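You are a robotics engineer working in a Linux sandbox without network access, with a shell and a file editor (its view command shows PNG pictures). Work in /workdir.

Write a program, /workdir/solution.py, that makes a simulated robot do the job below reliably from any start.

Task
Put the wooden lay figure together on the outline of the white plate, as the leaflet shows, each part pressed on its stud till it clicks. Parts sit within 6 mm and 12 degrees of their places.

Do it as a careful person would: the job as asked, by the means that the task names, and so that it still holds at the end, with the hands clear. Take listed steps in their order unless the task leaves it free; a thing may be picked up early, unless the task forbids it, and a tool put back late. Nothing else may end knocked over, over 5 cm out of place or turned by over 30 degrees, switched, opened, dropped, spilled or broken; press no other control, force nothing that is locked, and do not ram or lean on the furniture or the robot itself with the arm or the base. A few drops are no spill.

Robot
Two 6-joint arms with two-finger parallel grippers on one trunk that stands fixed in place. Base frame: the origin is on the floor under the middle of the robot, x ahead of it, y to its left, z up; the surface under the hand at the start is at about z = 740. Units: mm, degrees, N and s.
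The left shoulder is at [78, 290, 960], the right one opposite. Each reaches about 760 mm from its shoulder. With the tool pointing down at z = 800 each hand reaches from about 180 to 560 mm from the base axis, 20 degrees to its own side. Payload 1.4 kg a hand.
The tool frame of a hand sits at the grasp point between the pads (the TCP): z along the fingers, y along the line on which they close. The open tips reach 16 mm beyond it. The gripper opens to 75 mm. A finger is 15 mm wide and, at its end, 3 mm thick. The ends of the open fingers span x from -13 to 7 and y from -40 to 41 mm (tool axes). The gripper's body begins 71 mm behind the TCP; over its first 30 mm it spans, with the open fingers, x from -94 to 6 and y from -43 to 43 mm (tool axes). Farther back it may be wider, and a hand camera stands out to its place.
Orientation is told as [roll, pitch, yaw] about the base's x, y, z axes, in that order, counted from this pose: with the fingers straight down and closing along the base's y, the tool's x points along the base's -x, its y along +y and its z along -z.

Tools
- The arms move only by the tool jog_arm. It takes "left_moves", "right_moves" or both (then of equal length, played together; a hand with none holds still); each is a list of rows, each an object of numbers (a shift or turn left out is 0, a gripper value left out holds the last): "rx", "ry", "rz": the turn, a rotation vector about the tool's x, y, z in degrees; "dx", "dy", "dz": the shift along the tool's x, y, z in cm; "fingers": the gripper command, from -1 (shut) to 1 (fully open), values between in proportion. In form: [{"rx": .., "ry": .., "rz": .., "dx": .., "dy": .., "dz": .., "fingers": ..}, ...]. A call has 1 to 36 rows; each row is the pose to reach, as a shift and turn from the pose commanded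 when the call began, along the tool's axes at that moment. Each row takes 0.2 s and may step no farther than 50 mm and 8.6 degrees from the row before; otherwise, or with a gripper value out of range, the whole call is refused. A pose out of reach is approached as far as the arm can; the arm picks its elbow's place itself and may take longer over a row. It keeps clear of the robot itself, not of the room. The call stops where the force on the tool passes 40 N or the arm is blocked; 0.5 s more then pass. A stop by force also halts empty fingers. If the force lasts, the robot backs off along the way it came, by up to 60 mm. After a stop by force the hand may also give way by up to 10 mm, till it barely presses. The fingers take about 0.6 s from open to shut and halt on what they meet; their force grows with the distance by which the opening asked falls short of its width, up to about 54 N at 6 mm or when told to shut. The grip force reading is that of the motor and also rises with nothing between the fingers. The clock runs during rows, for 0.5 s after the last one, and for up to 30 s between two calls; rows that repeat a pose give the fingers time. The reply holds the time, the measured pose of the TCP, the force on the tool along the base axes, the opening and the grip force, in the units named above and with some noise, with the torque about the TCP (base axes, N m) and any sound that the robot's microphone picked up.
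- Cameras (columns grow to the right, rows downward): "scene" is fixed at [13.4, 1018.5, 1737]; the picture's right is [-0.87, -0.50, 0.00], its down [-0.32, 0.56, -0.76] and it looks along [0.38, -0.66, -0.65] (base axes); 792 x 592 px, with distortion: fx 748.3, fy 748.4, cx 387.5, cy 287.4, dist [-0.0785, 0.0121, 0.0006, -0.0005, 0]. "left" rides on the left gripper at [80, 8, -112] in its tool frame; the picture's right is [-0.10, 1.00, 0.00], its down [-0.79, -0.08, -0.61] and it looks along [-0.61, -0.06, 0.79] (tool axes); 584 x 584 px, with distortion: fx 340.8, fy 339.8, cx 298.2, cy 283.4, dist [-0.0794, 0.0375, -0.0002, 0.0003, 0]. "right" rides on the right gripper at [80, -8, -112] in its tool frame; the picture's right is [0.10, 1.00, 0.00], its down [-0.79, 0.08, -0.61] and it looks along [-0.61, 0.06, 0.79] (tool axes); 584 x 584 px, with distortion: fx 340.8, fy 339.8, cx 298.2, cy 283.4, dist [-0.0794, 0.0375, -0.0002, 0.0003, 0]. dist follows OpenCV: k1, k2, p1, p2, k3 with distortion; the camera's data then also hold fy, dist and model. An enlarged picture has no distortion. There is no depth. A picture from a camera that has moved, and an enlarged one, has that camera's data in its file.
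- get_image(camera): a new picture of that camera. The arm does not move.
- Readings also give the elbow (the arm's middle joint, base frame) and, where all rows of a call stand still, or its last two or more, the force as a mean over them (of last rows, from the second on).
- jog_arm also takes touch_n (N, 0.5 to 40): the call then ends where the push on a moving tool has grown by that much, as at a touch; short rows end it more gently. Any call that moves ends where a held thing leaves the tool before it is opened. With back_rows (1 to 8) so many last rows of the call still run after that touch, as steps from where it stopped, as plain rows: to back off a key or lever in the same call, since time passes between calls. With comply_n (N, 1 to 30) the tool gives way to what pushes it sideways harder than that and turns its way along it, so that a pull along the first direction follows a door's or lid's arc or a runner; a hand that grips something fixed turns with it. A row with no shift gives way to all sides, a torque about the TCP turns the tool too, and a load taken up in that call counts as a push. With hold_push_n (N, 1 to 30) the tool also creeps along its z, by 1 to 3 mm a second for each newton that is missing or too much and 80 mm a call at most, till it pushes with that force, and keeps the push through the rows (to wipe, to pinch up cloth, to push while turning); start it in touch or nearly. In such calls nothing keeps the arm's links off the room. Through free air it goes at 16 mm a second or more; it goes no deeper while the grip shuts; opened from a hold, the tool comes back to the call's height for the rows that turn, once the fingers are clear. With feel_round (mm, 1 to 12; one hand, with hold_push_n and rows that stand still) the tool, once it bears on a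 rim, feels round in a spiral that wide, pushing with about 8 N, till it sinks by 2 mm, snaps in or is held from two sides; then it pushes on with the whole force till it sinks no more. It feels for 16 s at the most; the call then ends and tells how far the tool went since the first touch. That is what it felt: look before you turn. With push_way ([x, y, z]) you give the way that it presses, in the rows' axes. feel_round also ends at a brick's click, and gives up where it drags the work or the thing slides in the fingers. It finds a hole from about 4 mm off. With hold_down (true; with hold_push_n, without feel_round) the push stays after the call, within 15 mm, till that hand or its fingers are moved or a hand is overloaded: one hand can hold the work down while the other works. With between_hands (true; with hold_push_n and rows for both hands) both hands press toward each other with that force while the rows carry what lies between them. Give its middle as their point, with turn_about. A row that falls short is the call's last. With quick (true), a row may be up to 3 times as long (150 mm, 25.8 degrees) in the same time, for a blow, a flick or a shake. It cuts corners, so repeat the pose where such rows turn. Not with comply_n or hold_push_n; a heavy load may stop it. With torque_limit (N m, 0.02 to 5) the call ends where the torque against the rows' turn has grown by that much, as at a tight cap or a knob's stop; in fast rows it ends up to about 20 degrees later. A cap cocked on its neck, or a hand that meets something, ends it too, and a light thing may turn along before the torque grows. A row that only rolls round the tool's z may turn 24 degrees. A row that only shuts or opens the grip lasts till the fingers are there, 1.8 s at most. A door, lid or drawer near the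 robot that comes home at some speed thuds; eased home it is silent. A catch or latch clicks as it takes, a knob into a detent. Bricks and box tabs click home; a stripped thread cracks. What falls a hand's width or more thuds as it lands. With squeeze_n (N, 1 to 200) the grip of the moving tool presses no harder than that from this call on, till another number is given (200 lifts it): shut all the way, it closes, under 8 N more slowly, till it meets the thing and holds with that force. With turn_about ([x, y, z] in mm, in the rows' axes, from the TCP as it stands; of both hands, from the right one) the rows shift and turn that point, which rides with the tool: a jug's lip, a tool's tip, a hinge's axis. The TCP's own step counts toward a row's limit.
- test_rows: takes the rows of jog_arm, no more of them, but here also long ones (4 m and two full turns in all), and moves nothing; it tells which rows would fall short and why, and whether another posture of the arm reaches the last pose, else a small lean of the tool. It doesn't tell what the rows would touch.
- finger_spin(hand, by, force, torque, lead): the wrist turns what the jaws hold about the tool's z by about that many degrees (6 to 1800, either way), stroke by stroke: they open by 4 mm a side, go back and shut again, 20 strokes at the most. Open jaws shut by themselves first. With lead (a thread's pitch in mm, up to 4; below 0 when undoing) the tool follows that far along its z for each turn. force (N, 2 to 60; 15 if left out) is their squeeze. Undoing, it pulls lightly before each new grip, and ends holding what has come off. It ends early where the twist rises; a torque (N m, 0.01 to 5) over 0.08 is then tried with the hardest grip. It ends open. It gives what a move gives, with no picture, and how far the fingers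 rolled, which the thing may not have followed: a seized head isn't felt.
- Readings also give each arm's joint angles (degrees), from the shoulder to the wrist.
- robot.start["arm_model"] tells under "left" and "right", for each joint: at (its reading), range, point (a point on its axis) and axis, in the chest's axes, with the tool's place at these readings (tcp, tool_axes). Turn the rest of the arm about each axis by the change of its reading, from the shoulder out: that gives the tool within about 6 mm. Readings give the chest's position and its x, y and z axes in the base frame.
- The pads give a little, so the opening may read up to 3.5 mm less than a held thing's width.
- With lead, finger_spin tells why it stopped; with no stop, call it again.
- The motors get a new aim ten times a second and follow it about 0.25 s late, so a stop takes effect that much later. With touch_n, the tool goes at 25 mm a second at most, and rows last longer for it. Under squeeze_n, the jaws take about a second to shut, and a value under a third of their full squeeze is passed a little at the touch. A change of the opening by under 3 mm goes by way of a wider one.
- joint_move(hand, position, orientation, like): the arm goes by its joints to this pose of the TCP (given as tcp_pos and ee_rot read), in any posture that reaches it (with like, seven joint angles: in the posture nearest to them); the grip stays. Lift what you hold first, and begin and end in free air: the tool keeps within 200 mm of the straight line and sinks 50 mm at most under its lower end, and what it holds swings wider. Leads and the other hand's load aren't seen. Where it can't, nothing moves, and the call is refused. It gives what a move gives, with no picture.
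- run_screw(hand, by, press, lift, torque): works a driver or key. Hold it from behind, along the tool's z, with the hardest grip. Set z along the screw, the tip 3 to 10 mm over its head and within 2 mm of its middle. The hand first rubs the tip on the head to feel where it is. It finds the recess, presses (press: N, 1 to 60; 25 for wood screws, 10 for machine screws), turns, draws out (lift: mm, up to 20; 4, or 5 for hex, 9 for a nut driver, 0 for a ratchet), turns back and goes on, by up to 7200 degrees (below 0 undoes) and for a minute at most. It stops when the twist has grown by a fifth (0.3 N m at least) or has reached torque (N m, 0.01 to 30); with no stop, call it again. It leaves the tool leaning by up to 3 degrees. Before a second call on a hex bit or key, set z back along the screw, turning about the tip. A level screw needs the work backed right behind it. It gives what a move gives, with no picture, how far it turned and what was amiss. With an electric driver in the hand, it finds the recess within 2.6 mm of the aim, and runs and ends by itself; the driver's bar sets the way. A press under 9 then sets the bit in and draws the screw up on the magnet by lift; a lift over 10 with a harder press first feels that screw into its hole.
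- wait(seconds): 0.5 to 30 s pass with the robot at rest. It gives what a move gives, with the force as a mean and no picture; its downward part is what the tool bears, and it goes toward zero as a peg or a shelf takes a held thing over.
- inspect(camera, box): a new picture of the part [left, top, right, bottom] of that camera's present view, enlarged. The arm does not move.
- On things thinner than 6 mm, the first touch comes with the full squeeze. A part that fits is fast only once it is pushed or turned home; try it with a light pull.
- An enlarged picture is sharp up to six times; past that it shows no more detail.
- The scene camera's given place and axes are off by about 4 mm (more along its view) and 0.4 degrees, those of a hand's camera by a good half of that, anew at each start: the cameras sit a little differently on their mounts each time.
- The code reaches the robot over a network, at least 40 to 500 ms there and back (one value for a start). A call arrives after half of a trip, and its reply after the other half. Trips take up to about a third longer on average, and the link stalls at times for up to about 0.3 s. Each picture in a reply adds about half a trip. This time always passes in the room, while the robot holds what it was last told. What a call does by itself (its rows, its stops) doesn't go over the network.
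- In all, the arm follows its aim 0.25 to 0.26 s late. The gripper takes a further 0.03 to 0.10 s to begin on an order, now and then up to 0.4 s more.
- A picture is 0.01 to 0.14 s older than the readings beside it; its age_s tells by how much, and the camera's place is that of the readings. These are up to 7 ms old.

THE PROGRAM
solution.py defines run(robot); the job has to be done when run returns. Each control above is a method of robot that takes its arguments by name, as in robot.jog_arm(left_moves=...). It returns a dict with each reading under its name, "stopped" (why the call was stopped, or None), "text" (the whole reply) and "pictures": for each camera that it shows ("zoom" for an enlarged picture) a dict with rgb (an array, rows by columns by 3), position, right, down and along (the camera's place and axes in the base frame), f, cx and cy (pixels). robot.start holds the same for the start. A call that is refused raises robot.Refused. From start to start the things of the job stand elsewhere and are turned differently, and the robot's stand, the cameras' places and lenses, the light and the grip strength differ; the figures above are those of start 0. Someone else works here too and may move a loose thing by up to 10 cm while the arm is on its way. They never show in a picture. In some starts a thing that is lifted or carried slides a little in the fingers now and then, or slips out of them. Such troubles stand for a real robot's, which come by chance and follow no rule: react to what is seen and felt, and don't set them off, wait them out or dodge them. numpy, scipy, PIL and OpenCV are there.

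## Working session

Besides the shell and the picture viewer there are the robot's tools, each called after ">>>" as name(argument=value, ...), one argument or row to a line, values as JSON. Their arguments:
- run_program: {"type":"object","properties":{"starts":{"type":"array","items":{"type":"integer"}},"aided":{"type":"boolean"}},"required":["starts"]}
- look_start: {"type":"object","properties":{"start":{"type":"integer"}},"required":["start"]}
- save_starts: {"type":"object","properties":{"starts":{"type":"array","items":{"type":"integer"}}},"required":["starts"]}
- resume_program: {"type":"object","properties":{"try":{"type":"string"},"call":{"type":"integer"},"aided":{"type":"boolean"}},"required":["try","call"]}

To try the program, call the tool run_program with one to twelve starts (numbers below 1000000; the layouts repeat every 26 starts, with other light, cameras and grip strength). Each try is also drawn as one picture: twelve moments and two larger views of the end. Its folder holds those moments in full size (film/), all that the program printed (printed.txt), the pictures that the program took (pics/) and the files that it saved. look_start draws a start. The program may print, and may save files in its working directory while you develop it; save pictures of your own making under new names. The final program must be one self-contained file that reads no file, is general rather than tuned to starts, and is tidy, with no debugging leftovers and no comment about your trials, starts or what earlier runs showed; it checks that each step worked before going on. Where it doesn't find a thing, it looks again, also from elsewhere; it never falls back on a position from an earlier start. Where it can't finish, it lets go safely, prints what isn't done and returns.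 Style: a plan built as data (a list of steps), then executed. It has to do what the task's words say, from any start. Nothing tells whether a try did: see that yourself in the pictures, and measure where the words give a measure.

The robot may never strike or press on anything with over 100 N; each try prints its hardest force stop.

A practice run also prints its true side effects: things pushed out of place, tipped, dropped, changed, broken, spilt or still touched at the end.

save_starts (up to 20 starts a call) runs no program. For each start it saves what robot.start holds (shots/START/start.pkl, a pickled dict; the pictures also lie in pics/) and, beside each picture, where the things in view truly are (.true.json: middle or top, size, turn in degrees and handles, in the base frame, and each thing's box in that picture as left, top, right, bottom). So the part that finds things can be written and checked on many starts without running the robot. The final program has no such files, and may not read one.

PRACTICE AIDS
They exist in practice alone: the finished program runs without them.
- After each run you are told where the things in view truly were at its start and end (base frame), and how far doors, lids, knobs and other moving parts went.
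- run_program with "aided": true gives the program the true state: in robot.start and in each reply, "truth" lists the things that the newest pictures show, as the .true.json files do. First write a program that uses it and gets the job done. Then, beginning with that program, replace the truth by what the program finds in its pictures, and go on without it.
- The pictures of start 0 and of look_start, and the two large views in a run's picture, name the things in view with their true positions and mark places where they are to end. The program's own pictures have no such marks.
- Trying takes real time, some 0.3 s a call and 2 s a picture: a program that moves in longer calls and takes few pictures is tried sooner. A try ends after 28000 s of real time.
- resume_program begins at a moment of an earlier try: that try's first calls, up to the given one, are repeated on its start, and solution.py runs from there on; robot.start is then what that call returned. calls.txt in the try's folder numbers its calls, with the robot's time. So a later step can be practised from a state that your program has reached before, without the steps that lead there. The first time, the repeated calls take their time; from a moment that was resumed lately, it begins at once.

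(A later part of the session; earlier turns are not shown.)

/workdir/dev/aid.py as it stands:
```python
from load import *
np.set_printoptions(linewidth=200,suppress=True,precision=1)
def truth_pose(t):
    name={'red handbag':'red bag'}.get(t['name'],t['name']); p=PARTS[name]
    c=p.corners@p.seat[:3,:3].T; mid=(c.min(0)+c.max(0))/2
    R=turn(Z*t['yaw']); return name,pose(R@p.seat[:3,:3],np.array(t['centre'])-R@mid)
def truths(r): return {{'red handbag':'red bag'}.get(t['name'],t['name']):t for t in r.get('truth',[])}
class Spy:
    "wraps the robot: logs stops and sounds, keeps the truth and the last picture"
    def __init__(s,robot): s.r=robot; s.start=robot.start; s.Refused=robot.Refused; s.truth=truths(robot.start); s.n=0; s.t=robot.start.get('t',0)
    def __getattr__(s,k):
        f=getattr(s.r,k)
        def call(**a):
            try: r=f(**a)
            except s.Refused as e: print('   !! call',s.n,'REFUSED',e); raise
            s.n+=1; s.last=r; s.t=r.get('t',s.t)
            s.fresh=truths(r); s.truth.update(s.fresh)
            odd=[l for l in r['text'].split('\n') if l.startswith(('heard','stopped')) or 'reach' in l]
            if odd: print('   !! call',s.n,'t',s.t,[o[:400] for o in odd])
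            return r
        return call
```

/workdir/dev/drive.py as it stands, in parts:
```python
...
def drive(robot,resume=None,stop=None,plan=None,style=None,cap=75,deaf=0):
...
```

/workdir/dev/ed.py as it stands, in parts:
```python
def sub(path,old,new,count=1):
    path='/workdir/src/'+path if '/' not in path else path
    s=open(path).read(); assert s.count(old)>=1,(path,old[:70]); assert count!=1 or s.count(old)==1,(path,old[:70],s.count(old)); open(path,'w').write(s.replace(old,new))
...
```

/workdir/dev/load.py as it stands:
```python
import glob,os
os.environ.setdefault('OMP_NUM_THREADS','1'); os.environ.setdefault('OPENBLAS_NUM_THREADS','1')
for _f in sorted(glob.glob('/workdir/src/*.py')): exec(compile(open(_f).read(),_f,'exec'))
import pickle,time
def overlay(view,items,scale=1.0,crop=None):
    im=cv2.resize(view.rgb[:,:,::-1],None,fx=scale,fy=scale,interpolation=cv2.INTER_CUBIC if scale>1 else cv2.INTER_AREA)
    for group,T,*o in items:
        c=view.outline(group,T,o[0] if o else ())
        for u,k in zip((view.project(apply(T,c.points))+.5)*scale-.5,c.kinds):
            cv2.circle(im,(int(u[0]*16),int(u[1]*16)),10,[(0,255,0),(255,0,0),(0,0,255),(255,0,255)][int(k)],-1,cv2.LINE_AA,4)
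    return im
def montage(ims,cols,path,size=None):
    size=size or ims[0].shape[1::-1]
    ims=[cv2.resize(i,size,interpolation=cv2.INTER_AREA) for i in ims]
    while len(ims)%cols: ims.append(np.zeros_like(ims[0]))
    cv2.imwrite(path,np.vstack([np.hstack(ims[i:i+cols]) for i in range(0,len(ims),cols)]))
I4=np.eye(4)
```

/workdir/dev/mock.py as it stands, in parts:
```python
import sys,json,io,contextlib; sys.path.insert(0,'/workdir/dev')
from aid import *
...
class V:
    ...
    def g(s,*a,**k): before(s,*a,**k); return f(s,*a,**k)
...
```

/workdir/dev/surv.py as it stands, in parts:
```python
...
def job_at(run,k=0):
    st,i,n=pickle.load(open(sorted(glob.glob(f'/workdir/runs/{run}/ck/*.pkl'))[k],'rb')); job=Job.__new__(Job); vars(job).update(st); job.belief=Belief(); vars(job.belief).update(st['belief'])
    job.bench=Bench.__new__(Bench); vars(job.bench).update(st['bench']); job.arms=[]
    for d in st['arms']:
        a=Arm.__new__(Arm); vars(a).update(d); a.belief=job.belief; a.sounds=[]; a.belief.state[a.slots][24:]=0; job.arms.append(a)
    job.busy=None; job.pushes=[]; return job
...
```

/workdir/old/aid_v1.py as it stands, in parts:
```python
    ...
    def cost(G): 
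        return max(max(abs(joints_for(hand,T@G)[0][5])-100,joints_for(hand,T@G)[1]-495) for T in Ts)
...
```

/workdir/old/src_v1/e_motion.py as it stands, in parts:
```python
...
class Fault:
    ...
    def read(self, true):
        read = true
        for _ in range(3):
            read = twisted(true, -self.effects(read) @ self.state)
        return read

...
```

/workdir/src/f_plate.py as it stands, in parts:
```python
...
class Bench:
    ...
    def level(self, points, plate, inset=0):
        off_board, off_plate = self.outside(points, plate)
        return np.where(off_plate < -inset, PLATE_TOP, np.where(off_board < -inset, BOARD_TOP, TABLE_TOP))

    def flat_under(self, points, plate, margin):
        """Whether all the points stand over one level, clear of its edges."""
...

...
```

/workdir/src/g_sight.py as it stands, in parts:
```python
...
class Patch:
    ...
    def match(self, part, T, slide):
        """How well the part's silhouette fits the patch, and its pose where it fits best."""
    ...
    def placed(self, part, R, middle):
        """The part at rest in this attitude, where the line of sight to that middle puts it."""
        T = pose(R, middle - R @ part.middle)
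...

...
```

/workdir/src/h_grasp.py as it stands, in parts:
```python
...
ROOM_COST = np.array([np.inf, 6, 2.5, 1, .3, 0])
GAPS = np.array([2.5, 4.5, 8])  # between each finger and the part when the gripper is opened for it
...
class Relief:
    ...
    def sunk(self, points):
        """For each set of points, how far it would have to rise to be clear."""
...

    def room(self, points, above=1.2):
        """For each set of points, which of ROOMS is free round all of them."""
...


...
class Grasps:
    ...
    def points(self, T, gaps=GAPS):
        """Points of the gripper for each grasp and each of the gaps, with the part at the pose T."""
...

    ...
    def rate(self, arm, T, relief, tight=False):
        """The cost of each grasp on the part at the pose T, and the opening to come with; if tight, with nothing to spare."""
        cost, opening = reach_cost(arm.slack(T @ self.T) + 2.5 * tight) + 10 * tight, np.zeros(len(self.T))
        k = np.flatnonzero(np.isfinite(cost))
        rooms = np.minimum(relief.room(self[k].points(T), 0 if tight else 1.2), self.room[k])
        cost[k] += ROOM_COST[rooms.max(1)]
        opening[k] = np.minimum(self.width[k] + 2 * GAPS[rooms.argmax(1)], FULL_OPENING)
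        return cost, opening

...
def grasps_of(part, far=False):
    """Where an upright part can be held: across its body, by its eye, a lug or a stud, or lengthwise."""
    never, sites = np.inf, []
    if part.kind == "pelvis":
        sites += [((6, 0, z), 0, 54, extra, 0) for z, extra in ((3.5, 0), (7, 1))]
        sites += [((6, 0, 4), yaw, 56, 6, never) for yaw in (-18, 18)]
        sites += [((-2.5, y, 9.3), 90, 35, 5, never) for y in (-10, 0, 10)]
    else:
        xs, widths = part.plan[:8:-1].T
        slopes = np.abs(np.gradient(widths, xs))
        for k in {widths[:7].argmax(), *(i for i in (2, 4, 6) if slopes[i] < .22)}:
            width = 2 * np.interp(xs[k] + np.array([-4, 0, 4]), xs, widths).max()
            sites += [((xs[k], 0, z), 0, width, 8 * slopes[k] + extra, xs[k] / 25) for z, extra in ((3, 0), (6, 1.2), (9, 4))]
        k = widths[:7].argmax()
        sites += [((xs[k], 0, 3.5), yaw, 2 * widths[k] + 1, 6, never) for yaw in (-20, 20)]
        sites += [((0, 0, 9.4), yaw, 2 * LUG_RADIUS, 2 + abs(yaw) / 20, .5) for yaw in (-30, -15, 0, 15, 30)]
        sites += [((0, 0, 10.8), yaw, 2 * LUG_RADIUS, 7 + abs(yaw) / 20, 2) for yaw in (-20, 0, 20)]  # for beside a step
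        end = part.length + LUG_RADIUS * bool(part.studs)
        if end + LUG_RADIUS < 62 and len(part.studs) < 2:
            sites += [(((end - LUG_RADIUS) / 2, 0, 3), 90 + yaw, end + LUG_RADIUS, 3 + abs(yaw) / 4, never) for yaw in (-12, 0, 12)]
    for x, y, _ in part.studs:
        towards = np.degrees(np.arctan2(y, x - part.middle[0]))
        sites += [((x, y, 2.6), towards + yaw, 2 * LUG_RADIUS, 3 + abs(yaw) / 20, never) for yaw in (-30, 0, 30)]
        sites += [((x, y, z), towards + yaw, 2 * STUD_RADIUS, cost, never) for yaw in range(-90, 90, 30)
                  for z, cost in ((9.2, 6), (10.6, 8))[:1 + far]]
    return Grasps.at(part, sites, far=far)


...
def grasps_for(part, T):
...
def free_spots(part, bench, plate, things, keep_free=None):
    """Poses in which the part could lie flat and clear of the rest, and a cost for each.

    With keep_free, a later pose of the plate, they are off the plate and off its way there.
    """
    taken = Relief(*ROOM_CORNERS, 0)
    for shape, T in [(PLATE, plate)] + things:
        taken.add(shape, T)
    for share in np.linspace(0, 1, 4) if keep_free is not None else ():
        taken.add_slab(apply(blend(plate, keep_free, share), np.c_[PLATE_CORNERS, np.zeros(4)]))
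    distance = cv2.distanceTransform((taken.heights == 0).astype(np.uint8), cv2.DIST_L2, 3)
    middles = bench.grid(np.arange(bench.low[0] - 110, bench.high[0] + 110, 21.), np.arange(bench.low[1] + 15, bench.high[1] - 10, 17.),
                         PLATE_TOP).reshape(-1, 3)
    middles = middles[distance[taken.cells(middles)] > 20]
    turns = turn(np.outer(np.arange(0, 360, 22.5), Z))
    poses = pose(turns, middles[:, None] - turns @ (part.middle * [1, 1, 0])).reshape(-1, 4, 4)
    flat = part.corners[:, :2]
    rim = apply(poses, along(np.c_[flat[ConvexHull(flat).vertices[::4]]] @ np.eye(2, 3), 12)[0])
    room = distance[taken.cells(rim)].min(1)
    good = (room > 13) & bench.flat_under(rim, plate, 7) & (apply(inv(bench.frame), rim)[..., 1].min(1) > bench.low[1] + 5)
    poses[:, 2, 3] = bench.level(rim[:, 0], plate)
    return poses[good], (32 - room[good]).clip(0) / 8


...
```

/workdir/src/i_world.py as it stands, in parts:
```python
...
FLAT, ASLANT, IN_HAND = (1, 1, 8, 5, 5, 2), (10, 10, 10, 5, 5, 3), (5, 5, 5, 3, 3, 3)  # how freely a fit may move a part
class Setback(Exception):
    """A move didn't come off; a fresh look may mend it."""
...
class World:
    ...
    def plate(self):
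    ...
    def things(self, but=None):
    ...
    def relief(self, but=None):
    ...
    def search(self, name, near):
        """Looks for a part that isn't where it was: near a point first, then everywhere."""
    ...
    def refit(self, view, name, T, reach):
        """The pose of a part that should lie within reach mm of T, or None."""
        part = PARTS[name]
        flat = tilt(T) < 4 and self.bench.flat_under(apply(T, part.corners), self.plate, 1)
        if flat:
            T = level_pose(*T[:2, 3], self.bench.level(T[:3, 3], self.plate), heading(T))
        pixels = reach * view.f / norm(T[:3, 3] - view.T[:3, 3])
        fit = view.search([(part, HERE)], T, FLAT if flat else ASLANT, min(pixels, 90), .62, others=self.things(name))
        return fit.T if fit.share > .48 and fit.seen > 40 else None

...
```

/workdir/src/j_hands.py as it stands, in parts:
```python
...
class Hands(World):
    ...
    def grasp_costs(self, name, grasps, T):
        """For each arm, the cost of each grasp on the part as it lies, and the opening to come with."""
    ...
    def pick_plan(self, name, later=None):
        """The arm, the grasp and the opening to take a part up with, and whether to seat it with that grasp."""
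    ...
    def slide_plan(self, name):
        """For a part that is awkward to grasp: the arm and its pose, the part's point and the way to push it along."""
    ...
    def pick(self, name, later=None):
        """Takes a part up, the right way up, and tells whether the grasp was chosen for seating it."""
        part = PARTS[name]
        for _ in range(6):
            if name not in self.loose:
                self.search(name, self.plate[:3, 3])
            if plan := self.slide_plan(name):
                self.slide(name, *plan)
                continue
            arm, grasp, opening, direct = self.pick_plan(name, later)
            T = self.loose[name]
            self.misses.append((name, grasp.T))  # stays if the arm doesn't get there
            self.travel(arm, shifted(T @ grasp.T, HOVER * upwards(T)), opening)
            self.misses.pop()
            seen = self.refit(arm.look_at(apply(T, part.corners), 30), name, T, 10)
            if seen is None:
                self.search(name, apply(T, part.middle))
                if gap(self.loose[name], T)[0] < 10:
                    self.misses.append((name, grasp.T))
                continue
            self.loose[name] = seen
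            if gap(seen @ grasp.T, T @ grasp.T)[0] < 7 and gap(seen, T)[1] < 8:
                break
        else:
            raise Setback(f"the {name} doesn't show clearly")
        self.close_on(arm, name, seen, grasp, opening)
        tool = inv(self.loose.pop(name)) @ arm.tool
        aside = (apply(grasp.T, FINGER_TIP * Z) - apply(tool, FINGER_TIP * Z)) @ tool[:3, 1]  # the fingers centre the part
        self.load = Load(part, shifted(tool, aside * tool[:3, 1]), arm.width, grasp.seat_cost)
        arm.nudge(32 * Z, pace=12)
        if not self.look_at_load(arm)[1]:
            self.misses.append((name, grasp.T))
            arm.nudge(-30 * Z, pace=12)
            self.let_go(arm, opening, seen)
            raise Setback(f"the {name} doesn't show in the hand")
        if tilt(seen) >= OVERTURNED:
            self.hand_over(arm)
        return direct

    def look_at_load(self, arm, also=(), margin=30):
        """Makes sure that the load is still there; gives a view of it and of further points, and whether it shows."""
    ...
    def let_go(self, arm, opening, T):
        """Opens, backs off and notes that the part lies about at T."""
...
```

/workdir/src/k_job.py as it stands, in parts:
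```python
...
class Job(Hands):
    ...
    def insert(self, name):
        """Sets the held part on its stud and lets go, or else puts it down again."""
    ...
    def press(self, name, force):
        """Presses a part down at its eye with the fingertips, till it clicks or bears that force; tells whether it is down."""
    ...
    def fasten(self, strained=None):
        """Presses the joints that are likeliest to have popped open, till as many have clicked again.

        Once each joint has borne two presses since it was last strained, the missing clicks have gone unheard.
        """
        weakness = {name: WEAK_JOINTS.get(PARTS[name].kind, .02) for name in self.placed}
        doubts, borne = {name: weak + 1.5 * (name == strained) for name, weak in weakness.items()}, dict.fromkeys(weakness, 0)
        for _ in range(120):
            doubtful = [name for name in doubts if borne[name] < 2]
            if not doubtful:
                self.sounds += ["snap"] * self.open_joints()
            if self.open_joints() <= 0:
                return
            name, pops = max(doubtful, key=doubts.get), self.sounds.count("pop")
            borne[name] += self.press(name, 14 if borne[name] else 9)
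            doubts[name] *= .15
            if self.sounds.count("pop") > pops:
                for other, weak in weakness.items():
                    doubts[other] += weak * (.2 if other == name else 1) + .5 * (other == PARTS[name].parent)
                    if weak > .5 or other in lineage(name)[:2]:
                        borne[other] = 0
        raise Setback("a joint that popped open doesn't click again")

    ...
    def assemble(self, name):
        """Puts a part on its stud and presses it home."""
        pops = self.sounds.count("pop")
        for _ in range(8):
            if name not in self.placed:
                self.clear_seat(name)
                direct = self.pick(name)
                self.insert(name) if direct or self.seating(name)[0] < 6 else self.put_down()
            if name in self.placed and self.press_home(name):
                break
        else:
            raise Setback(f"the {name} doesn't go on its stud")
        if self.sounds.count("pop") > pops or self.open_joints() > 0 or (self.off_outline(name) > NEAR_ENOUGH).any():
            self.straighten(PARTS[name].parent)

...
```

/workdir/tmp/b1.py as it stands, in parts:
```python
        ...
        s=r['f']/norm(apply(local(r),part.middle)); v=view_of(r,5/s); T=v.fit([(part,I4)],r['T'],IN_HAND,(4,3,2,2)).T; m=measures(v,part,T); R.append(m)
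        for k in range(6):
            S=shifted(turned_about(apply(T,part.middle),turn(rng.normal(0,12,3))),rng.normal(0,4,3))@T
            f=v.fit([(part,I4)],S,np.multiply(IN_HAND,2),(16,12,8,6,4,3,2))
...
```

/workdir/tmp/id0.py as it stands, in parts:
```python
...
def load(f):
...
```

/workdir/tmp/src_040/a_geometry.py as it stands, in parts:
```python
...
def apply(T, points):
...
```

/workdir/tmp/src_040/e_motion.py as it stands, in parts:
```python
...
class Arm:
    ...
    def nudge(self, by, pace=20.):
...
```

```bash
cd /workdir; awk -F'[][ ]+' '$2>=66 && $2<=84 || /!! call (7)[0-9] /' runs/041_start81/log.txt | cut -c1-220; awk -F'[][ ]+' '$2>=617 && $2<=668' runs/041_start85/log.txt | cut -c1-220; ls runs/041_start85/dbg | awk -F_ '$1>=617 && $1<=668' | tr '\n' ' '; ls runs/041_start81/dbg | head -8
```

```text
[66   81]    study [595. 507. 755.] [('pale foot', 0.86, 0.91, 0), ('wooden neck', 0.5, 0.67, 0)]
[66   81] STEP 1 clear_the_way []
[66   82]    spot cost 14.0 [457. 566. 740.]
[66   82]  plan dark thigh left at [ 484. -169.  748.] tilt 1 tip [ 4.2 -1.1 13.3] lean 50 w 16.0 open 32.0 cost 5.5 slack 11 staged
[68   86]    refit dark thigh 0.70/352 [-0.7  0.6  0.2 -1.8 -1.3  1.9]
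[72   89]    grip 0.0 -> 14.6 [0.2 0.4 1.4] aim [-0.1 -0.1 -0.1 -1.9 -0.8 -1.4]
[74   95]    load True 0.56/373 [ 2.8 13.4 -4.8  2.1 -0.8  0.8]
[74   96]    spot cost inf None
[74   96]  UNLOAD
   !! call 77 t 115.1 ['heard: thud']
[77  104]    grip 30.6 -> 30.6 [-0.9  0.3  0.5] aim [-0.3  0.  -0.6  0.8 -0.1 -0.3]
[78  105]  SEARCH dark thigh [475. 121. 853.]
[80  108]    sight l True 0.95/3506 [-0.1  0.  -0.2  0.6 -0.8 -0.3]
[82  110]    study [483. 134. 755.] [('dark thigh', 0.78, 0.87, 0), ('dark shin', 0.55, 0.68, 0)]
[82  111]    spot cost 3.6 [ 493. -429.  740.]
[82  111]  plan pale shin right at [ 432. -105.  742.] tilt 1 tip [54.8  0.   3. ] lean -0 w 16.8 open 25.8 cost 0.8 slack 27 staged
[617  889]  SEARCH dark foot [ 504. -210.  749.]
[619  892]    sight r True 0.82/2397 [-0.1 -0.  -0.3  1.4 -0.2 -1. ]
[622  895]    sight r True 0.83/4393 [ 0.1  0.1 -0.1  0.4  0.4  0.1]
[624  897]    study [348. -40. 755.] [('dark foot', 0.89, 0.88, 23), ('dark hand', 0.46, 0.65, 16)]
[624  897] SETBACK the dark foot slipped out of the fingers
[624  897]  plan dark foot right at [340. -37. 747.] tilt 23 tip [22.4  0.   3. ] lean -0 w 17.9 open 26.9 cost 0.1 slack 17 direct
[626  900]    refit dark foot 0.53/232 [ 2.7  9.4  0.8 -2.1  0.7  4. ]
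[626  900]  plan dark foot right at [338. -37. 751.] tilt 14 tip [21.6  0.   3.9] lean -10 w 17.9 open 33.9 cost 0.2 slack 32 direct
[628  903]    refit dark foot 0.85/235 [-3.3 -8.8 -0.8  1.7  0.4 -4.9]
[628  903]  plan dark foot right at [339. -36. 746.] tilt 22 tip [22.4  0.   3. ] lean -0 w 17.9 open 26.9 cost 0.1 slack 18 direct
[630  905]    refit dark foot 0.51/235 [ 3.2  8.4  0.6 -1.4 -0.8  4.6]
[630  906]  plan dark foot right at [338. -37. 751.] tilt 14 tip [21.6  0.   3.9] lean -10 w 17.9 open 33.9 cost 0.2 slack 32 direct
[632  908]    refit dark foot 0.84/230 [-3.2 -7.8 -0.5  0.6  1.4 -4.3]
[632  909]  plan dark foot right at [338. -36. 746.] tilt 22 tip [22.4  0.   3. ] lean -0 w 17.9 open 26.9 cost 0.1 slack 18 direct
[634  911]    refit dark foot 0.51/234 [ 3.   7.5  0.7 -1.2 -0.4  3.9]
[634  911]  plan dark foot right at [337. -36. 750.] tilt 14 tip [21.6  0.   3.9] lean -10 w 17.9 open 33.9 cost 0.2 slack 32 direct
[636  913]    refit dark foot 0.85/241 [-2.9 -7.5 -0.8  1.6 -0.3 -3.8]
[636  913] SETBACK the dark foot doesn't show clearly
[636  913]  plan dark foot right at [339. -36. 747.] tilt 22 tip [22.4  0.   3. ] lean -0 w 17.9 open 26.9 cost 0.1 slack 18 direct
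[638  916]    refit dark foot 0.55/234 [ 3.7  8.2  0.8 -1.3 -0.6  4.8]
[638  916]  plan dark foot right at [337. -37. 751.] tilt 14 tip [21.6  0.   3.9] lean -10 w 17.9 open 33.9 cost 0.2 slack 33 direct
[640  919]    refit dark foot 0.86/234 [-3.8 -8.7 -0.8  1.8  0.5 -5.2]
[640  919]  plan dark foot right at [339. -36. 746.] tilt 22 tip [22.4  0.   3. ] lean -0 w 17.9 open 26.9 cost 0.1 slack 18 direct
[642  921]    refit dark foot 0.55/230 [ 3.8  8.5  0.9 -2.  -0.4  5.1]
[642  922]  plan dark foot right at [337. -37. 751.] tilt 14 tip [21.6  0.   3.9] lean -10 w 17.9 open 33.9 cost 0.2 slack 32 direct
[644  924]    refit dark foot 0.85/237 [-3.7 -8.6 -0.8  1.9  0.5 -5.2]
[644  924]  plan dark foot right at [339. -36. 746.] tilt 22 tip [22.4  0.   3. ] lean -0 w 17.9 open 26.9 cost 0.1 slack 18 direct
[646  927]    refit dark foot 0.51/236 [ 3.   8.3  0.8 -2.5  0.5  4.5]
[646  927]  plan dark foot right at [337. -36. 751.] tilt 14 tip [22.4  0.   3. ] lean -0 w 17.9 open 26.9 cost 0.1 slack 25 direct
[648  929]    refit dark foot 0.54/248 [-1.8 -4.1 -0.6  2.9 -1.1 -3.1]
[653  934]    grip 0.0 -> 16.5 [-0.5 -0.3  0.2] aim [ 0.   0.1  0.1 -0.   0.1  0.4]
[655  936]    load True 0.83/193 [ 6.3 -7.3  0.5 -0.2  0.3  1. ]
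[655  936]  insert dark foot right slack 30
[655  936]    seating [inf  0.  2. 23.]
[655  937]    spot cost 8.9 [ 438. -319.  749.]
[657  942]    load True 0.86/190 [-1.2  0.  -0.5 -0.1  0.1  0.2]
[659  946]    grip 23.0 -> 23.4 [ 1.1 -0.2  1.7] aim [ 0.2 -0.2  0.3 -0.6  1.1 -1.8]
[661  949]    refit dark foot 0.90/252 [-0.2  0.  -1.1  0.7 -0.2  1.6]
[663  951]    sight r True 1.00/804 [-0.1  0.  -0.  -0.2 -0.3 -0.7]
[663  951]    placed dark shin True 0.90/370 [-0.3  0.2 -0.1] off [0.5 0.3]
[663  951]  figure: unseen [] off [0.2 0.2 0.6 0.7 1.1 0.1 0.4 0.5 0.8]
[663  951]  inserted dark foot False open 0 of 9
[663  952]  plan dark foot right at [ 438. -316.  751.] tilt 0 tip [25.2  0.   4.7] lean 20 w 17.9 open 33.9 cost 0.6 slack 61 direct
[665  955]    refit dark foot 0.88/222 [-0.  -0.2  0.1  1.8 -1.  -1.8]
0626_refit_dark_foot.jpg 0628_refit_dark_foot.jpg 0630_refit_dark_foot.jpg 0632_refit_dark_foot.jpg 0634_refit_dark_foot.jpg 0636_refit_dark_foot.jpg 0638_refit_dark_foot.jpg 0640_refit_dark_foot.jpg 0642_refit_dark_foot.jpg 0644_refit_dark_foot.jpg 0646_refit_dark_foot.jpg 0648_refit_dark_foot.jpg 0655_load_dark_foot.jpg 0657_load_dark_foot.jpg 0661_refit_dark_foot.jpg 0663_sight.jpg 0665_refit_dark_foot.jpg 0068_refit_dark_thigh.jpg
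0074_load_dark_thigh.jpg
0085_refit_pale_shin.jpg
0090_load_pale_shin.jpg
0092_load_pale_shin.jpg
0096_refit_pale_shin.jpg
0099_refit_dark_upper_arm.jpg
0104_load_dark_upper_arm.jpg
```

```bash
cd /workdir; python - <<'E'
import re,glob
for f in sorted(glob.glob('runs/03[5-9]*/log.txt')+glob.glob('runs/04*/log.txt')):
    L=open(f).read().splitlines(); pl=None; t0=None
    calls={}
    for l in open(f.replace('log.txt','calls.txt')):
        w=l.split()
        if w and w[0].isdigit(): calls[int(w[0])]=l.strip()
    for i,l in enumerate(L):
        if ' plan ' in l: pl=l
        if 'grip 0.0' in l: g=int(re.match(r'\[(\d+)',l).group(1))
        if 'slipped out' in l:
            ctx=L[max(0,i-22):i]; k=max(j for j,c in enumerate(ctx) if 'grip 0.0' in c) if any('grip 0.0' in c for c in ctx) else 0
            if any('DROP' in c for c in ctx[k:]): continue
            left=[re.search(r'call (\d+).*row (\d+)',c).groups() for c in ctx[k:] if 'left the tool' in c]; st=[c for c in ctx if 'study' in c][-1:]
            print(f[5:16],g,left,re.sub(r'\[\d+ +\d+\] +plan ','',pl)[:52],'|',re.search(r'tip.*lean -?\d+',pl).group(0),'->',st and re.sub(r'.*study ','',st[0])[:58], 'HO' if any('HANDOVER' in c for c in ctx[k:]) else '')
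E
```

```text
035_start18 102 [('105', '7')] dark foot right at [351.  11. 742.] tilt 2 tip [ 2.9 | tip [ 2.9 -0.  10.3] lean -10 -> [357.  27. 755.] [('dark foot', 0.73, 0.82, 94), ('dark ha 
035_start38 164 [('167', '15')] wooden neck left at [369.  19. 751.] tilt 1 tip [17. | tip [17.1 -0.   3. ] lean -0 -> [346. 200. 755.] [('wooden neck', 0.79, 0.87, 0), ('pale f 
037_start27 126 [('129', '10')] wooden pelvis right at [ 457. -417.  750.] tilt 0 ti | tip [ 8.1 -0.   3.5] lean -0 -> [ 492. -160.  755.] [('wooden pelvis', 0.71, 0.83, 0)] 
037_start27 400 [('402', '2')] pale thigh left at [424. 397. 743.] tilt 0 tip [ 1.9 | tip [ 1.9  0.  11.9] lean 30 -> [454. 386. 755.] [('pale thigh', 0.84, 0.9, 0), ('pale shi 
037_start27 411 [('414', '10')] pale thigh left at [419. 393. 743.] tilt 0 tip [ 1.9 | tip [ 1.9  0.  11.9] lean 30 -> [477. 361. 755.] [('pale thigh', 0.83, 0.9, 0)] 
037_start27 493 [('496', '8')] pale shin right at [260. -63. 756.] tilt 154 tip [84 | tip [84.6 -2.7  9.2] lean 3 -> [273. -99. 755.] [('pale shin', 0.8, 0.8, 0), ('pale upper HO
037_start29 503 [('505', '1')] dark shin right at [ 552. -236.  749.] tilt 0 tip [4 | tip [40.1  0.   4.7] lean 20 -> [ 518. -240.  755.] [('dark shin', 0.64, 0.77, 0), ('dark  
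037_start31 116 [] dark upper arm left at [500.  58. 750.] tilt 1 tip [ | tip [23.5  0.   3. ] lean -0 -> [496.  36. 755.] [('dark upper arm', 0.88, 0.92, 0)] 
037_start31 306 [('309', '7')] wooden chest left at [462. 214. 759.] tilt 0 tip [ 0 | tip [ 0.5 -0.  10.3] lean 10 -> [474. 236. 755.] [('wooden chest', 0.74, 0.85, 0)] 
037_start33 782 [('785', '11')] red bag right at [ 506. -330.  750.] tilt 0 tip [27. | tip [27.1 -0.   3.9] lean -10 -> [ 499. -280.  755.] [('red bag', 0.9, 0.94, 0)] 
037_start33 794 [('796', '1')] red bag right at [ 502. -300.  751.] tilt 1 tip [27. | tip [27.1 -0.   3.9] lean -10 -> [ 495. -270.  755.] [('red bag', 0.94, 0.94, 1)] 
037_start34 825 [('826', '3')] red bag right at [ 319. -397.  747.] tilt 0 tip [15. | tip [15.7  0.   8.5] lean -30 -> [ 338. -398.  755.] [('red bag', 0.83, 0.88, 0)] 
039_start67 280 [] wooden chest left at [721. 312. 750.] tilt 1 tip [43 | tip [43.6 35.4 12.8] lean 46 -> [687. 328. 755.] [('wooden chest', 0.69, 0.82, 0)] 
039_start67 401 [('404', '7')] wooden head left at [579. 350. 750.] tilt 0 tip [ 2. | tip [ 2.8 -0.7 10.3] lean -10 -> [568. 325. 755.] [('wooden head', 0.94, 0.95, 0)] 
039_start68 270 [('273', '13')] wooden chest left at [677. 331. 742.] tilt 10 tip [  | tip [ 45.9 -36.3   5.1] lean 30 -> [626. 300. 755.] [('wooden chest', 0.77, 0.87, 0)] 
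039_start68 525 [('528', '1')] pale shin right at [ 316. -413.  750.] tilt 0 tip [2 | tip [27.4 -0.   3. ] lean -0 -> [ 328. -377.  755.] [('pale shin', 0.85, 0.9, 0)] 
039_start69 104 [('109', '1')] dark foot right at [444. -19. 750.] tilt 0 tip [26.6 | tip [26.6 -0.   3. ] lean -0 -> [ 479. -336.  755.] [('dark foot', 0.9, 0.92, 0), ('dark h 
039_start69 193 [('196', '12')] wooden pelvis right at [ 698. -352.  749.] tilt 0 ti | tip [-1.8 13.7 12.9] lean 46 -> [ 643. -167.  755.] [('wooden pelvis', 0.66, 0.81, 0)] 
039_start72 176 [('179', '7')] wooden pelvis right at [ 555. -315.  750.] tilt 1 ti | tip [5.3 0.  5.2] lean 20 -> [ 556. -312.  755.] [('wooden pelvis', 0.59, 0.78, 0)] 
039_start72 424 [('428', '1')] pale thigh left at [268. 363. 743.] tilt 21 tip [53. | tip [53.9  0.   3.9] lean -10 -> [330.  49. 755.] [('pale thigh', 0.9, 0.93, 0), ('pale shi 
039_start72 497 [('500', '8')] dark shin right at [ 387. -578.  742.] tilt 0 tip [2 | tip [25.6 -0.   3.9] lean 10 -> [ 405. -550.  755.] [('dark shin', 0.7, 0.79, 91)] 
040_start74 548 [('551', '2')] wooden head left at [569. 335. 752.] tilt 0 tip [28. | tip [28.8 -0.   3.9] lean 10 -> [543. 339. 755.] [('wooden head', 0.82, 0.89, 0)] 
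040_start76 286 [('288', '1')] wooden chest left at [448. 518. 742.] tilt 1 tip [ 0 | tip [ 0.5 -0.  10.3] lean 10 -> [421. 497. 755.] [('wooden chest', 0.7, 0.83, 0)] 
040_start76 1026 [('1079', '1')] dark hand left at [368. 516. 741.] tilt 0 tip [25.3  | tip [25.3  0.   5.5] lean 30 -> [415. 470. 755.] [('dark hand', 0.86, 0.86, 0)] 
040_start77 414 [('416', '1')] dark shin right at [ 576. -453.  749.] tilt 0 tip [2 | tip [24.4  0.   4.7] lean 20 -> [ 564. -415.  755.] [('dark shin', 0.74, 0.85, 0), ('dark  
040_start77 1299 [('1301', '2')] dark upper arm left at [435. 205. 749.] tilt 0 tip [ | tip [20.9  0.   4.7] lean 20 -> [426. 184. 755.] [('dark upper arm', 0.86, 0.91, 0)] 
040_start79 413 [('416', '10')] pale thigh right at [342.  33. 750.] tilt 0 tip [27. | tip [27.4 -0.   3. ] lean -0 -> [404. -58. 755.] [('pale thigh', 0.63, 0.79, 0)] 
040_start87 492 [('494', '1')] pale shin left at [526. 389. 751.] tilt 0 tip [26.   | tip [26.   0.   4.7] lean 20 -> [510. 425. 755.] [('pale shin', 0.86, 0.91, 0)] 
041_start51 210 [('213', '8')] wooden pelvis right at [ 457. -418.  761.] tilt 27 t | tip [ 8.1 -0.   7. ] lean -0 -> [ 458. -393.  755.] [('wooden pelvis', 0.76, 0.77, 17)] 
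041_start51 710 [('712', '2')] dark foot right at [330. -78. 741.] tilt 0 tip [ 0.7 | tip [ 0.7 -0.2 11.1] lean 20 -> [322. -82. 755.] [('dark foot', 0.71, 0.75, 95), ('dark ha 
041_start51 1123 [('1126', '10')] red bag right at [ 431. -368.  748.] tilt 1 tip [26. | tip [26.4 -0.   3. ] lean -0 -> [ 362. -259.  755.] [('red bag', 0.89, 0.84, 154)] 
```

```bash
cd /workdir; cat > tmp/e1.py <<'E'
import sys; sys.path.insert(0,'/workdir/dev')
from ed import *
sub('i_world.py','''        fit = view.search([(part, HERE)], T, FLAT if flat else ASLANT, min(pixels, 90), .62, others=self.things(name))
        return fit.T''','''        group, sigma, others = [(part, HERE)], FLAT if flat else ASLANT, self.things(name)
        fit = view.search(group, T, sigma, min(pixels, 90), .62, others=others)
        if fit.share < .7:
            fit = max(fit, view.fit(group, T, sigma, (12, 8, 6, 4, 3, 2, 2), others=others), key=lambda f: f.share)
        return fit.T''')
sub('j_hands.py','''        for _ in range(6):
            if name not in self.loose:''','''        for k in range(6):
            if name not in self.loose:''')
sub('j_hands.py','gap(seen, T)[1] < 8:','gap(seen, T)[1] < 8 + k:')
sub('j_hands.py','''        arm.nudge(32 * Z, pace=12)
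        if not self.look_at_load(arm)[1]:
            self.misses.append((name, grasp.T))
            arm.nudge(-30 * Z, pace=12)
            self.let_go(arm, opening, seen)
            raise Setback(f"the {name} doesn't show in the hand")
''','''        pops = self.sounds.count("pop")
        arm.nudge(32 * Z, pace=12)
        if not self.look_at_load(arm)[1] or self.sounds.count("pop") > pops:
            self.misses.append((name, grasp.T))
            arm.nudge(-30 * Z, pace=12)
            self.let_go(arm, opening, seen)
            raise Setback(f"the {name} doesn't come up on its own")
''')
sub('h_grasp.py','''        rooms = np.minimum(relief.room(self[k].points(T), 0 if tight else 1.2), self.room[k])
        cost[k] += ROOM_COST[rooms.max(1)]
''','''        points = self[k].points(T, np.r_[-1, GAPS])
        rooms = np.minimum(relief.room(points[:, 1:], 0 if tight else 1.2), self.room[k])
        cost[k] += ROOM_COST[rooms.max(1)] + 8 * (relief.sunk(points[:, 0]) > 0)  # or the fingers would pinch a neighbour too
''')
sub('h_grasp.py','''    good = (room > 13) & bench.flat_under(rim, plate, 7) & (apply(inv(bench.frame), rim)[..., 1].min(1) > bench.low[1] + 5)
    poses[:, 2, 3] = bench.level(rim[:, 0], plate)
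    return poses[good], (32 - room[good]).clip(0) / 8
''','''    inland = apply(inv(bench.frame), rim)[..., 1].min(1) - bench.low[1]
    good = (room > 13) & bench.flat_under(rim, plate, 7) & (inland > 5)
    poses[:, 2, 3] = bench.level(rim[:, 0], plate)
    return poses[good], ((32 - room).clip(0) / 8 + (50 - inland).clip(0) / 30)[good]
''')
sub('k_job.py','''        for _ in range(120):
            doubtful''','''        proud = 0
        for _ in range(120):
            doubtful''')
sub('k_job.py','''            borne[name] += self.press(name, 14 if borne[name] else 9)
''','''            down = self.press(name, 14 if borne[name] else 9)
            borne[name], proud = borne[name] + down, proud + (not down)
            if proud > 8:
                break
''')
E
python tmp/e1.py; python - <<'E'
import sys; sys.path.insert(0,'/workdir/dev')
from surv import *
run='041_start49'; ck=[i for i,f in enumerate(sorted(glob.glob(f'runs/{run}/ck/*'))) if '/13_' in f][0]
job=job_at(run,ck); F=[]
with open(f'runs/{run}/fits.pkl','rb') as f:
    while 1:
        d=pickle.load(f)
        if d['n']==791: break
job.loose['pale foot']=d['T']; a,g,o,dr=job.pick_plan('pale foot'); print(a.hand,apply(g.T,[1.2,0,16]),g.width,o,dr,job.slide_plan('pale foot') is None)
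E
(timeout 550 python dev/mock.py 2:7 14:3 > tmp/o1.txt 2>&1 & timeout 550 python dev/mock.py 3:0 19:0 > tmp/o2.txt 2>&1; wait); cat tmp/o1.txt tmp/o2.txt
```

```text
right [15.8  0.7  4.7] 47.56008088970496 63.56008088970496 False True
2 7 calls 824 cpu 40 mem 236 downs 11 ['turn pale forearm -14.0'] []
Traceback (most recent call last):
  File "/workdir/dev/mock.py", line 91, in <module>
    for a in sys.argv[1:]: one(*map(int,a.split(':')))
                           ~~~^^^^^^^^^^^^^^^^^^^^^^^^
  File "/workdir/dev/mock.py", line 79, in one
    plate,job.bench,job.loose=layout(start,rng,seed>0); job.belief.place_plate(plate)
                              ~~~~~~^^^^^^^^^^^^^^^^^^
  File "/workdir/dev/mock.py", line 63, in layout
    P=pickle.load(open('/workdir/tmp/plates.pkl','rb'))[start]; plate=level_pose(*P[:2,3],PLATE_TOP,-90+rng.normal(0,.3))
      ~~~~~~~~~~~~~~~~~~~~~~~~~~~~~~~~~~~~~~~~~~~~~~~~~^^^^^^^
KeyError: 14
3 0 calls 804 cpu 39 mem 263 downs 12 ['turn dark hand -14.0'] []
Traceback (most recent call last):
  File "/workdir/dev/mock.py", line 91, in <module>
    for a in sys.argv[1:]: one(*map(int,a.split(':')))
                           ~~~^^^^^^^^^^^^^^^^^^^^^^^^
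  File "/workdir/dev/mock.py", line 79, in one
    plate,job.bench,job.loose=layout(start,rng,seed>0); job.belief.place_plate(plate)
                              ~~~~~~^^^^^^^^^^^^^^^^^^
  File "/workdir/dev/mock.py", line 63, in layout
    P=pickle.load(open('/workdir/tmp/plates.pkl','rb'))[start]; plate=level_pose(*P[:2,3],PLATE_TOP,-90+rng.normal(0,.3))
      ~~~~~~~~~~~~~~~~~~~~~~~~~~~~~~~~~~~~~~~~~~~~~~~~~^^^^^^^
KeyError: 19
```

```bash
cd /workdir; cat > tmp/e1.py <<'E'
import sys; sys.path.insert(0,'/workdir/dev')
from ed import *
sub('h_grasp.py','8 * (relief.sunk(points[:, 0]) > 0)  # or the fingers would pinch a neighbour too','10 * (relief.room(points[:, 0], 0) == 0)  # the fingers would pinch a neighbour too')
E
python tmp/e1.py; cat > tmp/t9.py <<'E'
import sys; sys.path.insert(0,'/workdir/dev')
from surv import *
run='041_start49'; ck=[i for i,f in enumerate(sorted(glob.glob(f'runs/{run}/ck/*'))) if '/13_' in f][0]
job=job_at(run,ck); F=[]
with open(f'runs/{run}/fits.pkl','rb') as f:
    while 1:
        d=pickle.load(f)
        if d['n']==791: break
T=job.loose['pale foot']=d['T']; print(T[:3,3],apply(job.plate@job.placed['wooden chest'],np.array(PARTS['wooden chest'].studs)))
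G=grasps_for(PARTS['pale foot'],T); c,o=job.grasp_costs('pale foot',G,T)
for i in np.argsort(c.ravel())[:12]:
    a,k=np.unravel_index(i,c.shape); print(a,c[a,k].round(1),apply(G.T[k],[1.2,0,16]),G.width[k].round(),o[a,k].round())
a,g,o,dr=job.pick_plan('pale foot'); print(a.hand,apply(g.T,[1.2,0,16]),g.width,o,dr,job.slide_plan('pale foot') is None)
E
python tmp/t9.py; grep -n "def gripper_points" -A14 src/c_arm.py
```

```text
[418.5 107.3 759.1] [[455.5 127.6 758. ]
 [417.8 107.1 758. ]
 [494.6 112.2 758. ]]
0 13.7 [15.8  0.7  4.7] 48.0 64.0
1 13.7 [15.8  0.7  4.7] 48.0 64.0
0 14.1 [15.8 -0.5  3.9] 48.0 64.0
0 14.3 [15.8  1.9  5.5] 48.0 64.0
1 14.3 [15.8  1.9  5.5] 48.0 64.0
1 14.9 [15.8  3.1  6.1] 48.0 64.0
0 14.9 [15.8  3.1  6.1] 48.0 64.0
0 15.6 [15.8  3.7  6.6] 48.0 64.0
1 15.6 [15.8  3.7  6.6] 48.0 64.0
0 16.1 [15.8  4.3  6.9] 48.0 64.0
1 16.1 [15.8  4.3  6.9] 48.0 64.0
0 16.4 [15.7 -0.5  3.9] 48.0 64.0
right [15.8  0.7  4.7] 47.56008088970496 63.56008088970496 False True
83:def gripper_points(opening):
84-    """Points along the edges of the fingers, and with some room to spare round the gripper's body and camera."""
85-    z = np.r_[16:-12:-2.5, -12:-70:-5]
86-    x0, x1, y0, y1 = (np.interp(-z, -FINGER[:, 0], FINGER[:, i]) for i in (1, 2, 3, 4))
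87-    spare = np.interp(-z, [0, 60], [0, 4])
88-    edges = [np.c_[x, side * (opening / 2 + y), z] for side in (-1, 1) for x in (x0 - spare, x1 + spare) for y in (y0, y1 + spare)]
89-    tips = [[1.2, side * (opening / 2 + y), FINGER_TIP] for side in (-1, 1) for y in FINGER[0, 3:]]
90-    body = along(np.array([[-100, -49, -64], [10, -49, -64], [10, 49, -64], [-100, 49, -64.]]), 10)[0]
91-    camera = [[x, y, z] for x, z in ((62, -96), (94, -100), (108, -118), (84, -140)) for y in (-30, -10, 10, 30)]
92-    wrist = [[x, y, z] for x in (-50, 90) for y in (-48, 0, 48) for z in (-135, -200)]
93-    return np.vstack(edges + [tips, body, camera, wrist])
94-
95-
96-def outside_gripper(points, opening):
97-    """How far the nearest of each set of points keeps from the gripper, its camera and its wrist."""
```

```bash
cd /workdir; cat > tmp/e1.py <<'E'
import sys; sys.path.insert(0,'/workdir/dev')
from ed import *
sub('h_grasp.py','''            sites += [(((end - LUG_RADIUS) / 2, 0, 3), 90 + yaw, end + LUG_RADIUS, 3 + abs(yaw) / 4, never) for yaw in (-12, 0, 12)]
''','''            sites += [(((end - LUG_RADIUS) / 2, 0, z), 90 + yaw, end + LUG_RADIUS, cost + abs(yaw) / 4, never)
                      for yaw in (-12, 0, 12) for z, cost in ((3, 3), (9.4, 6))[:2 - len(part.studs)]]
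''')
E
python tmp/e1.py; python tmp/t9.py | tail -4; python - <<'E'
import pickle; print(sorted(pickle.load(open('/workdir/tmp/plates.pkl','rb'))))
E
(timeout 550 python dev/mock.py 2:7 5:0 > tmp/o1.txt 2>&1 & timeout 550 python dev/mock.py 3:0 9:0 > tmp/o2.txt 2>&1; wait); cat tmp/o1.txt tmp/o2.txt
```

```text
0 8.6 [15.8  3.7 13. ] 48.0 64.0
1 8.6 [15.8  3.7 13. ] 48.0 64.0
0 9.1 [15.8  4.3 13.3] 48.0 64.0
right [15.8  0.7 11.1] 47.56008088970496 63.56008088970496 False True
[0, 1, 2, 3, 4, 5, 6, 7, 8, 9, 10, 11, 12]
2 7 calls 824 cpu 40 mem 235 downs 11 ['turn pale forearm -14.0'] []
5 0 calls 827 cpu 36 mem 266 downs 14 ['turn pale hand -14.0'] []
3 0 calls 804 cpu 39 mem 265 downs 12 ['turn dark hand -14.0'] []
9 0 calls 854 cpu 41 mem 265 downs 13 ['search pale foot [736. 400.]>[712. 407.]', 'handover pale foot', 'handover dark forearm', 'turn wooden chest -2.3'] []
```

```bash
cd /workdir; cp -r src tmp/src_042; cat > solution.py <<'E'
import sys,os; sys.path.insert(0,'/workdir/dev')
from drive import *
def run(robot):
    drive(robot,cap=50)
E
```

```text
(no output)
```

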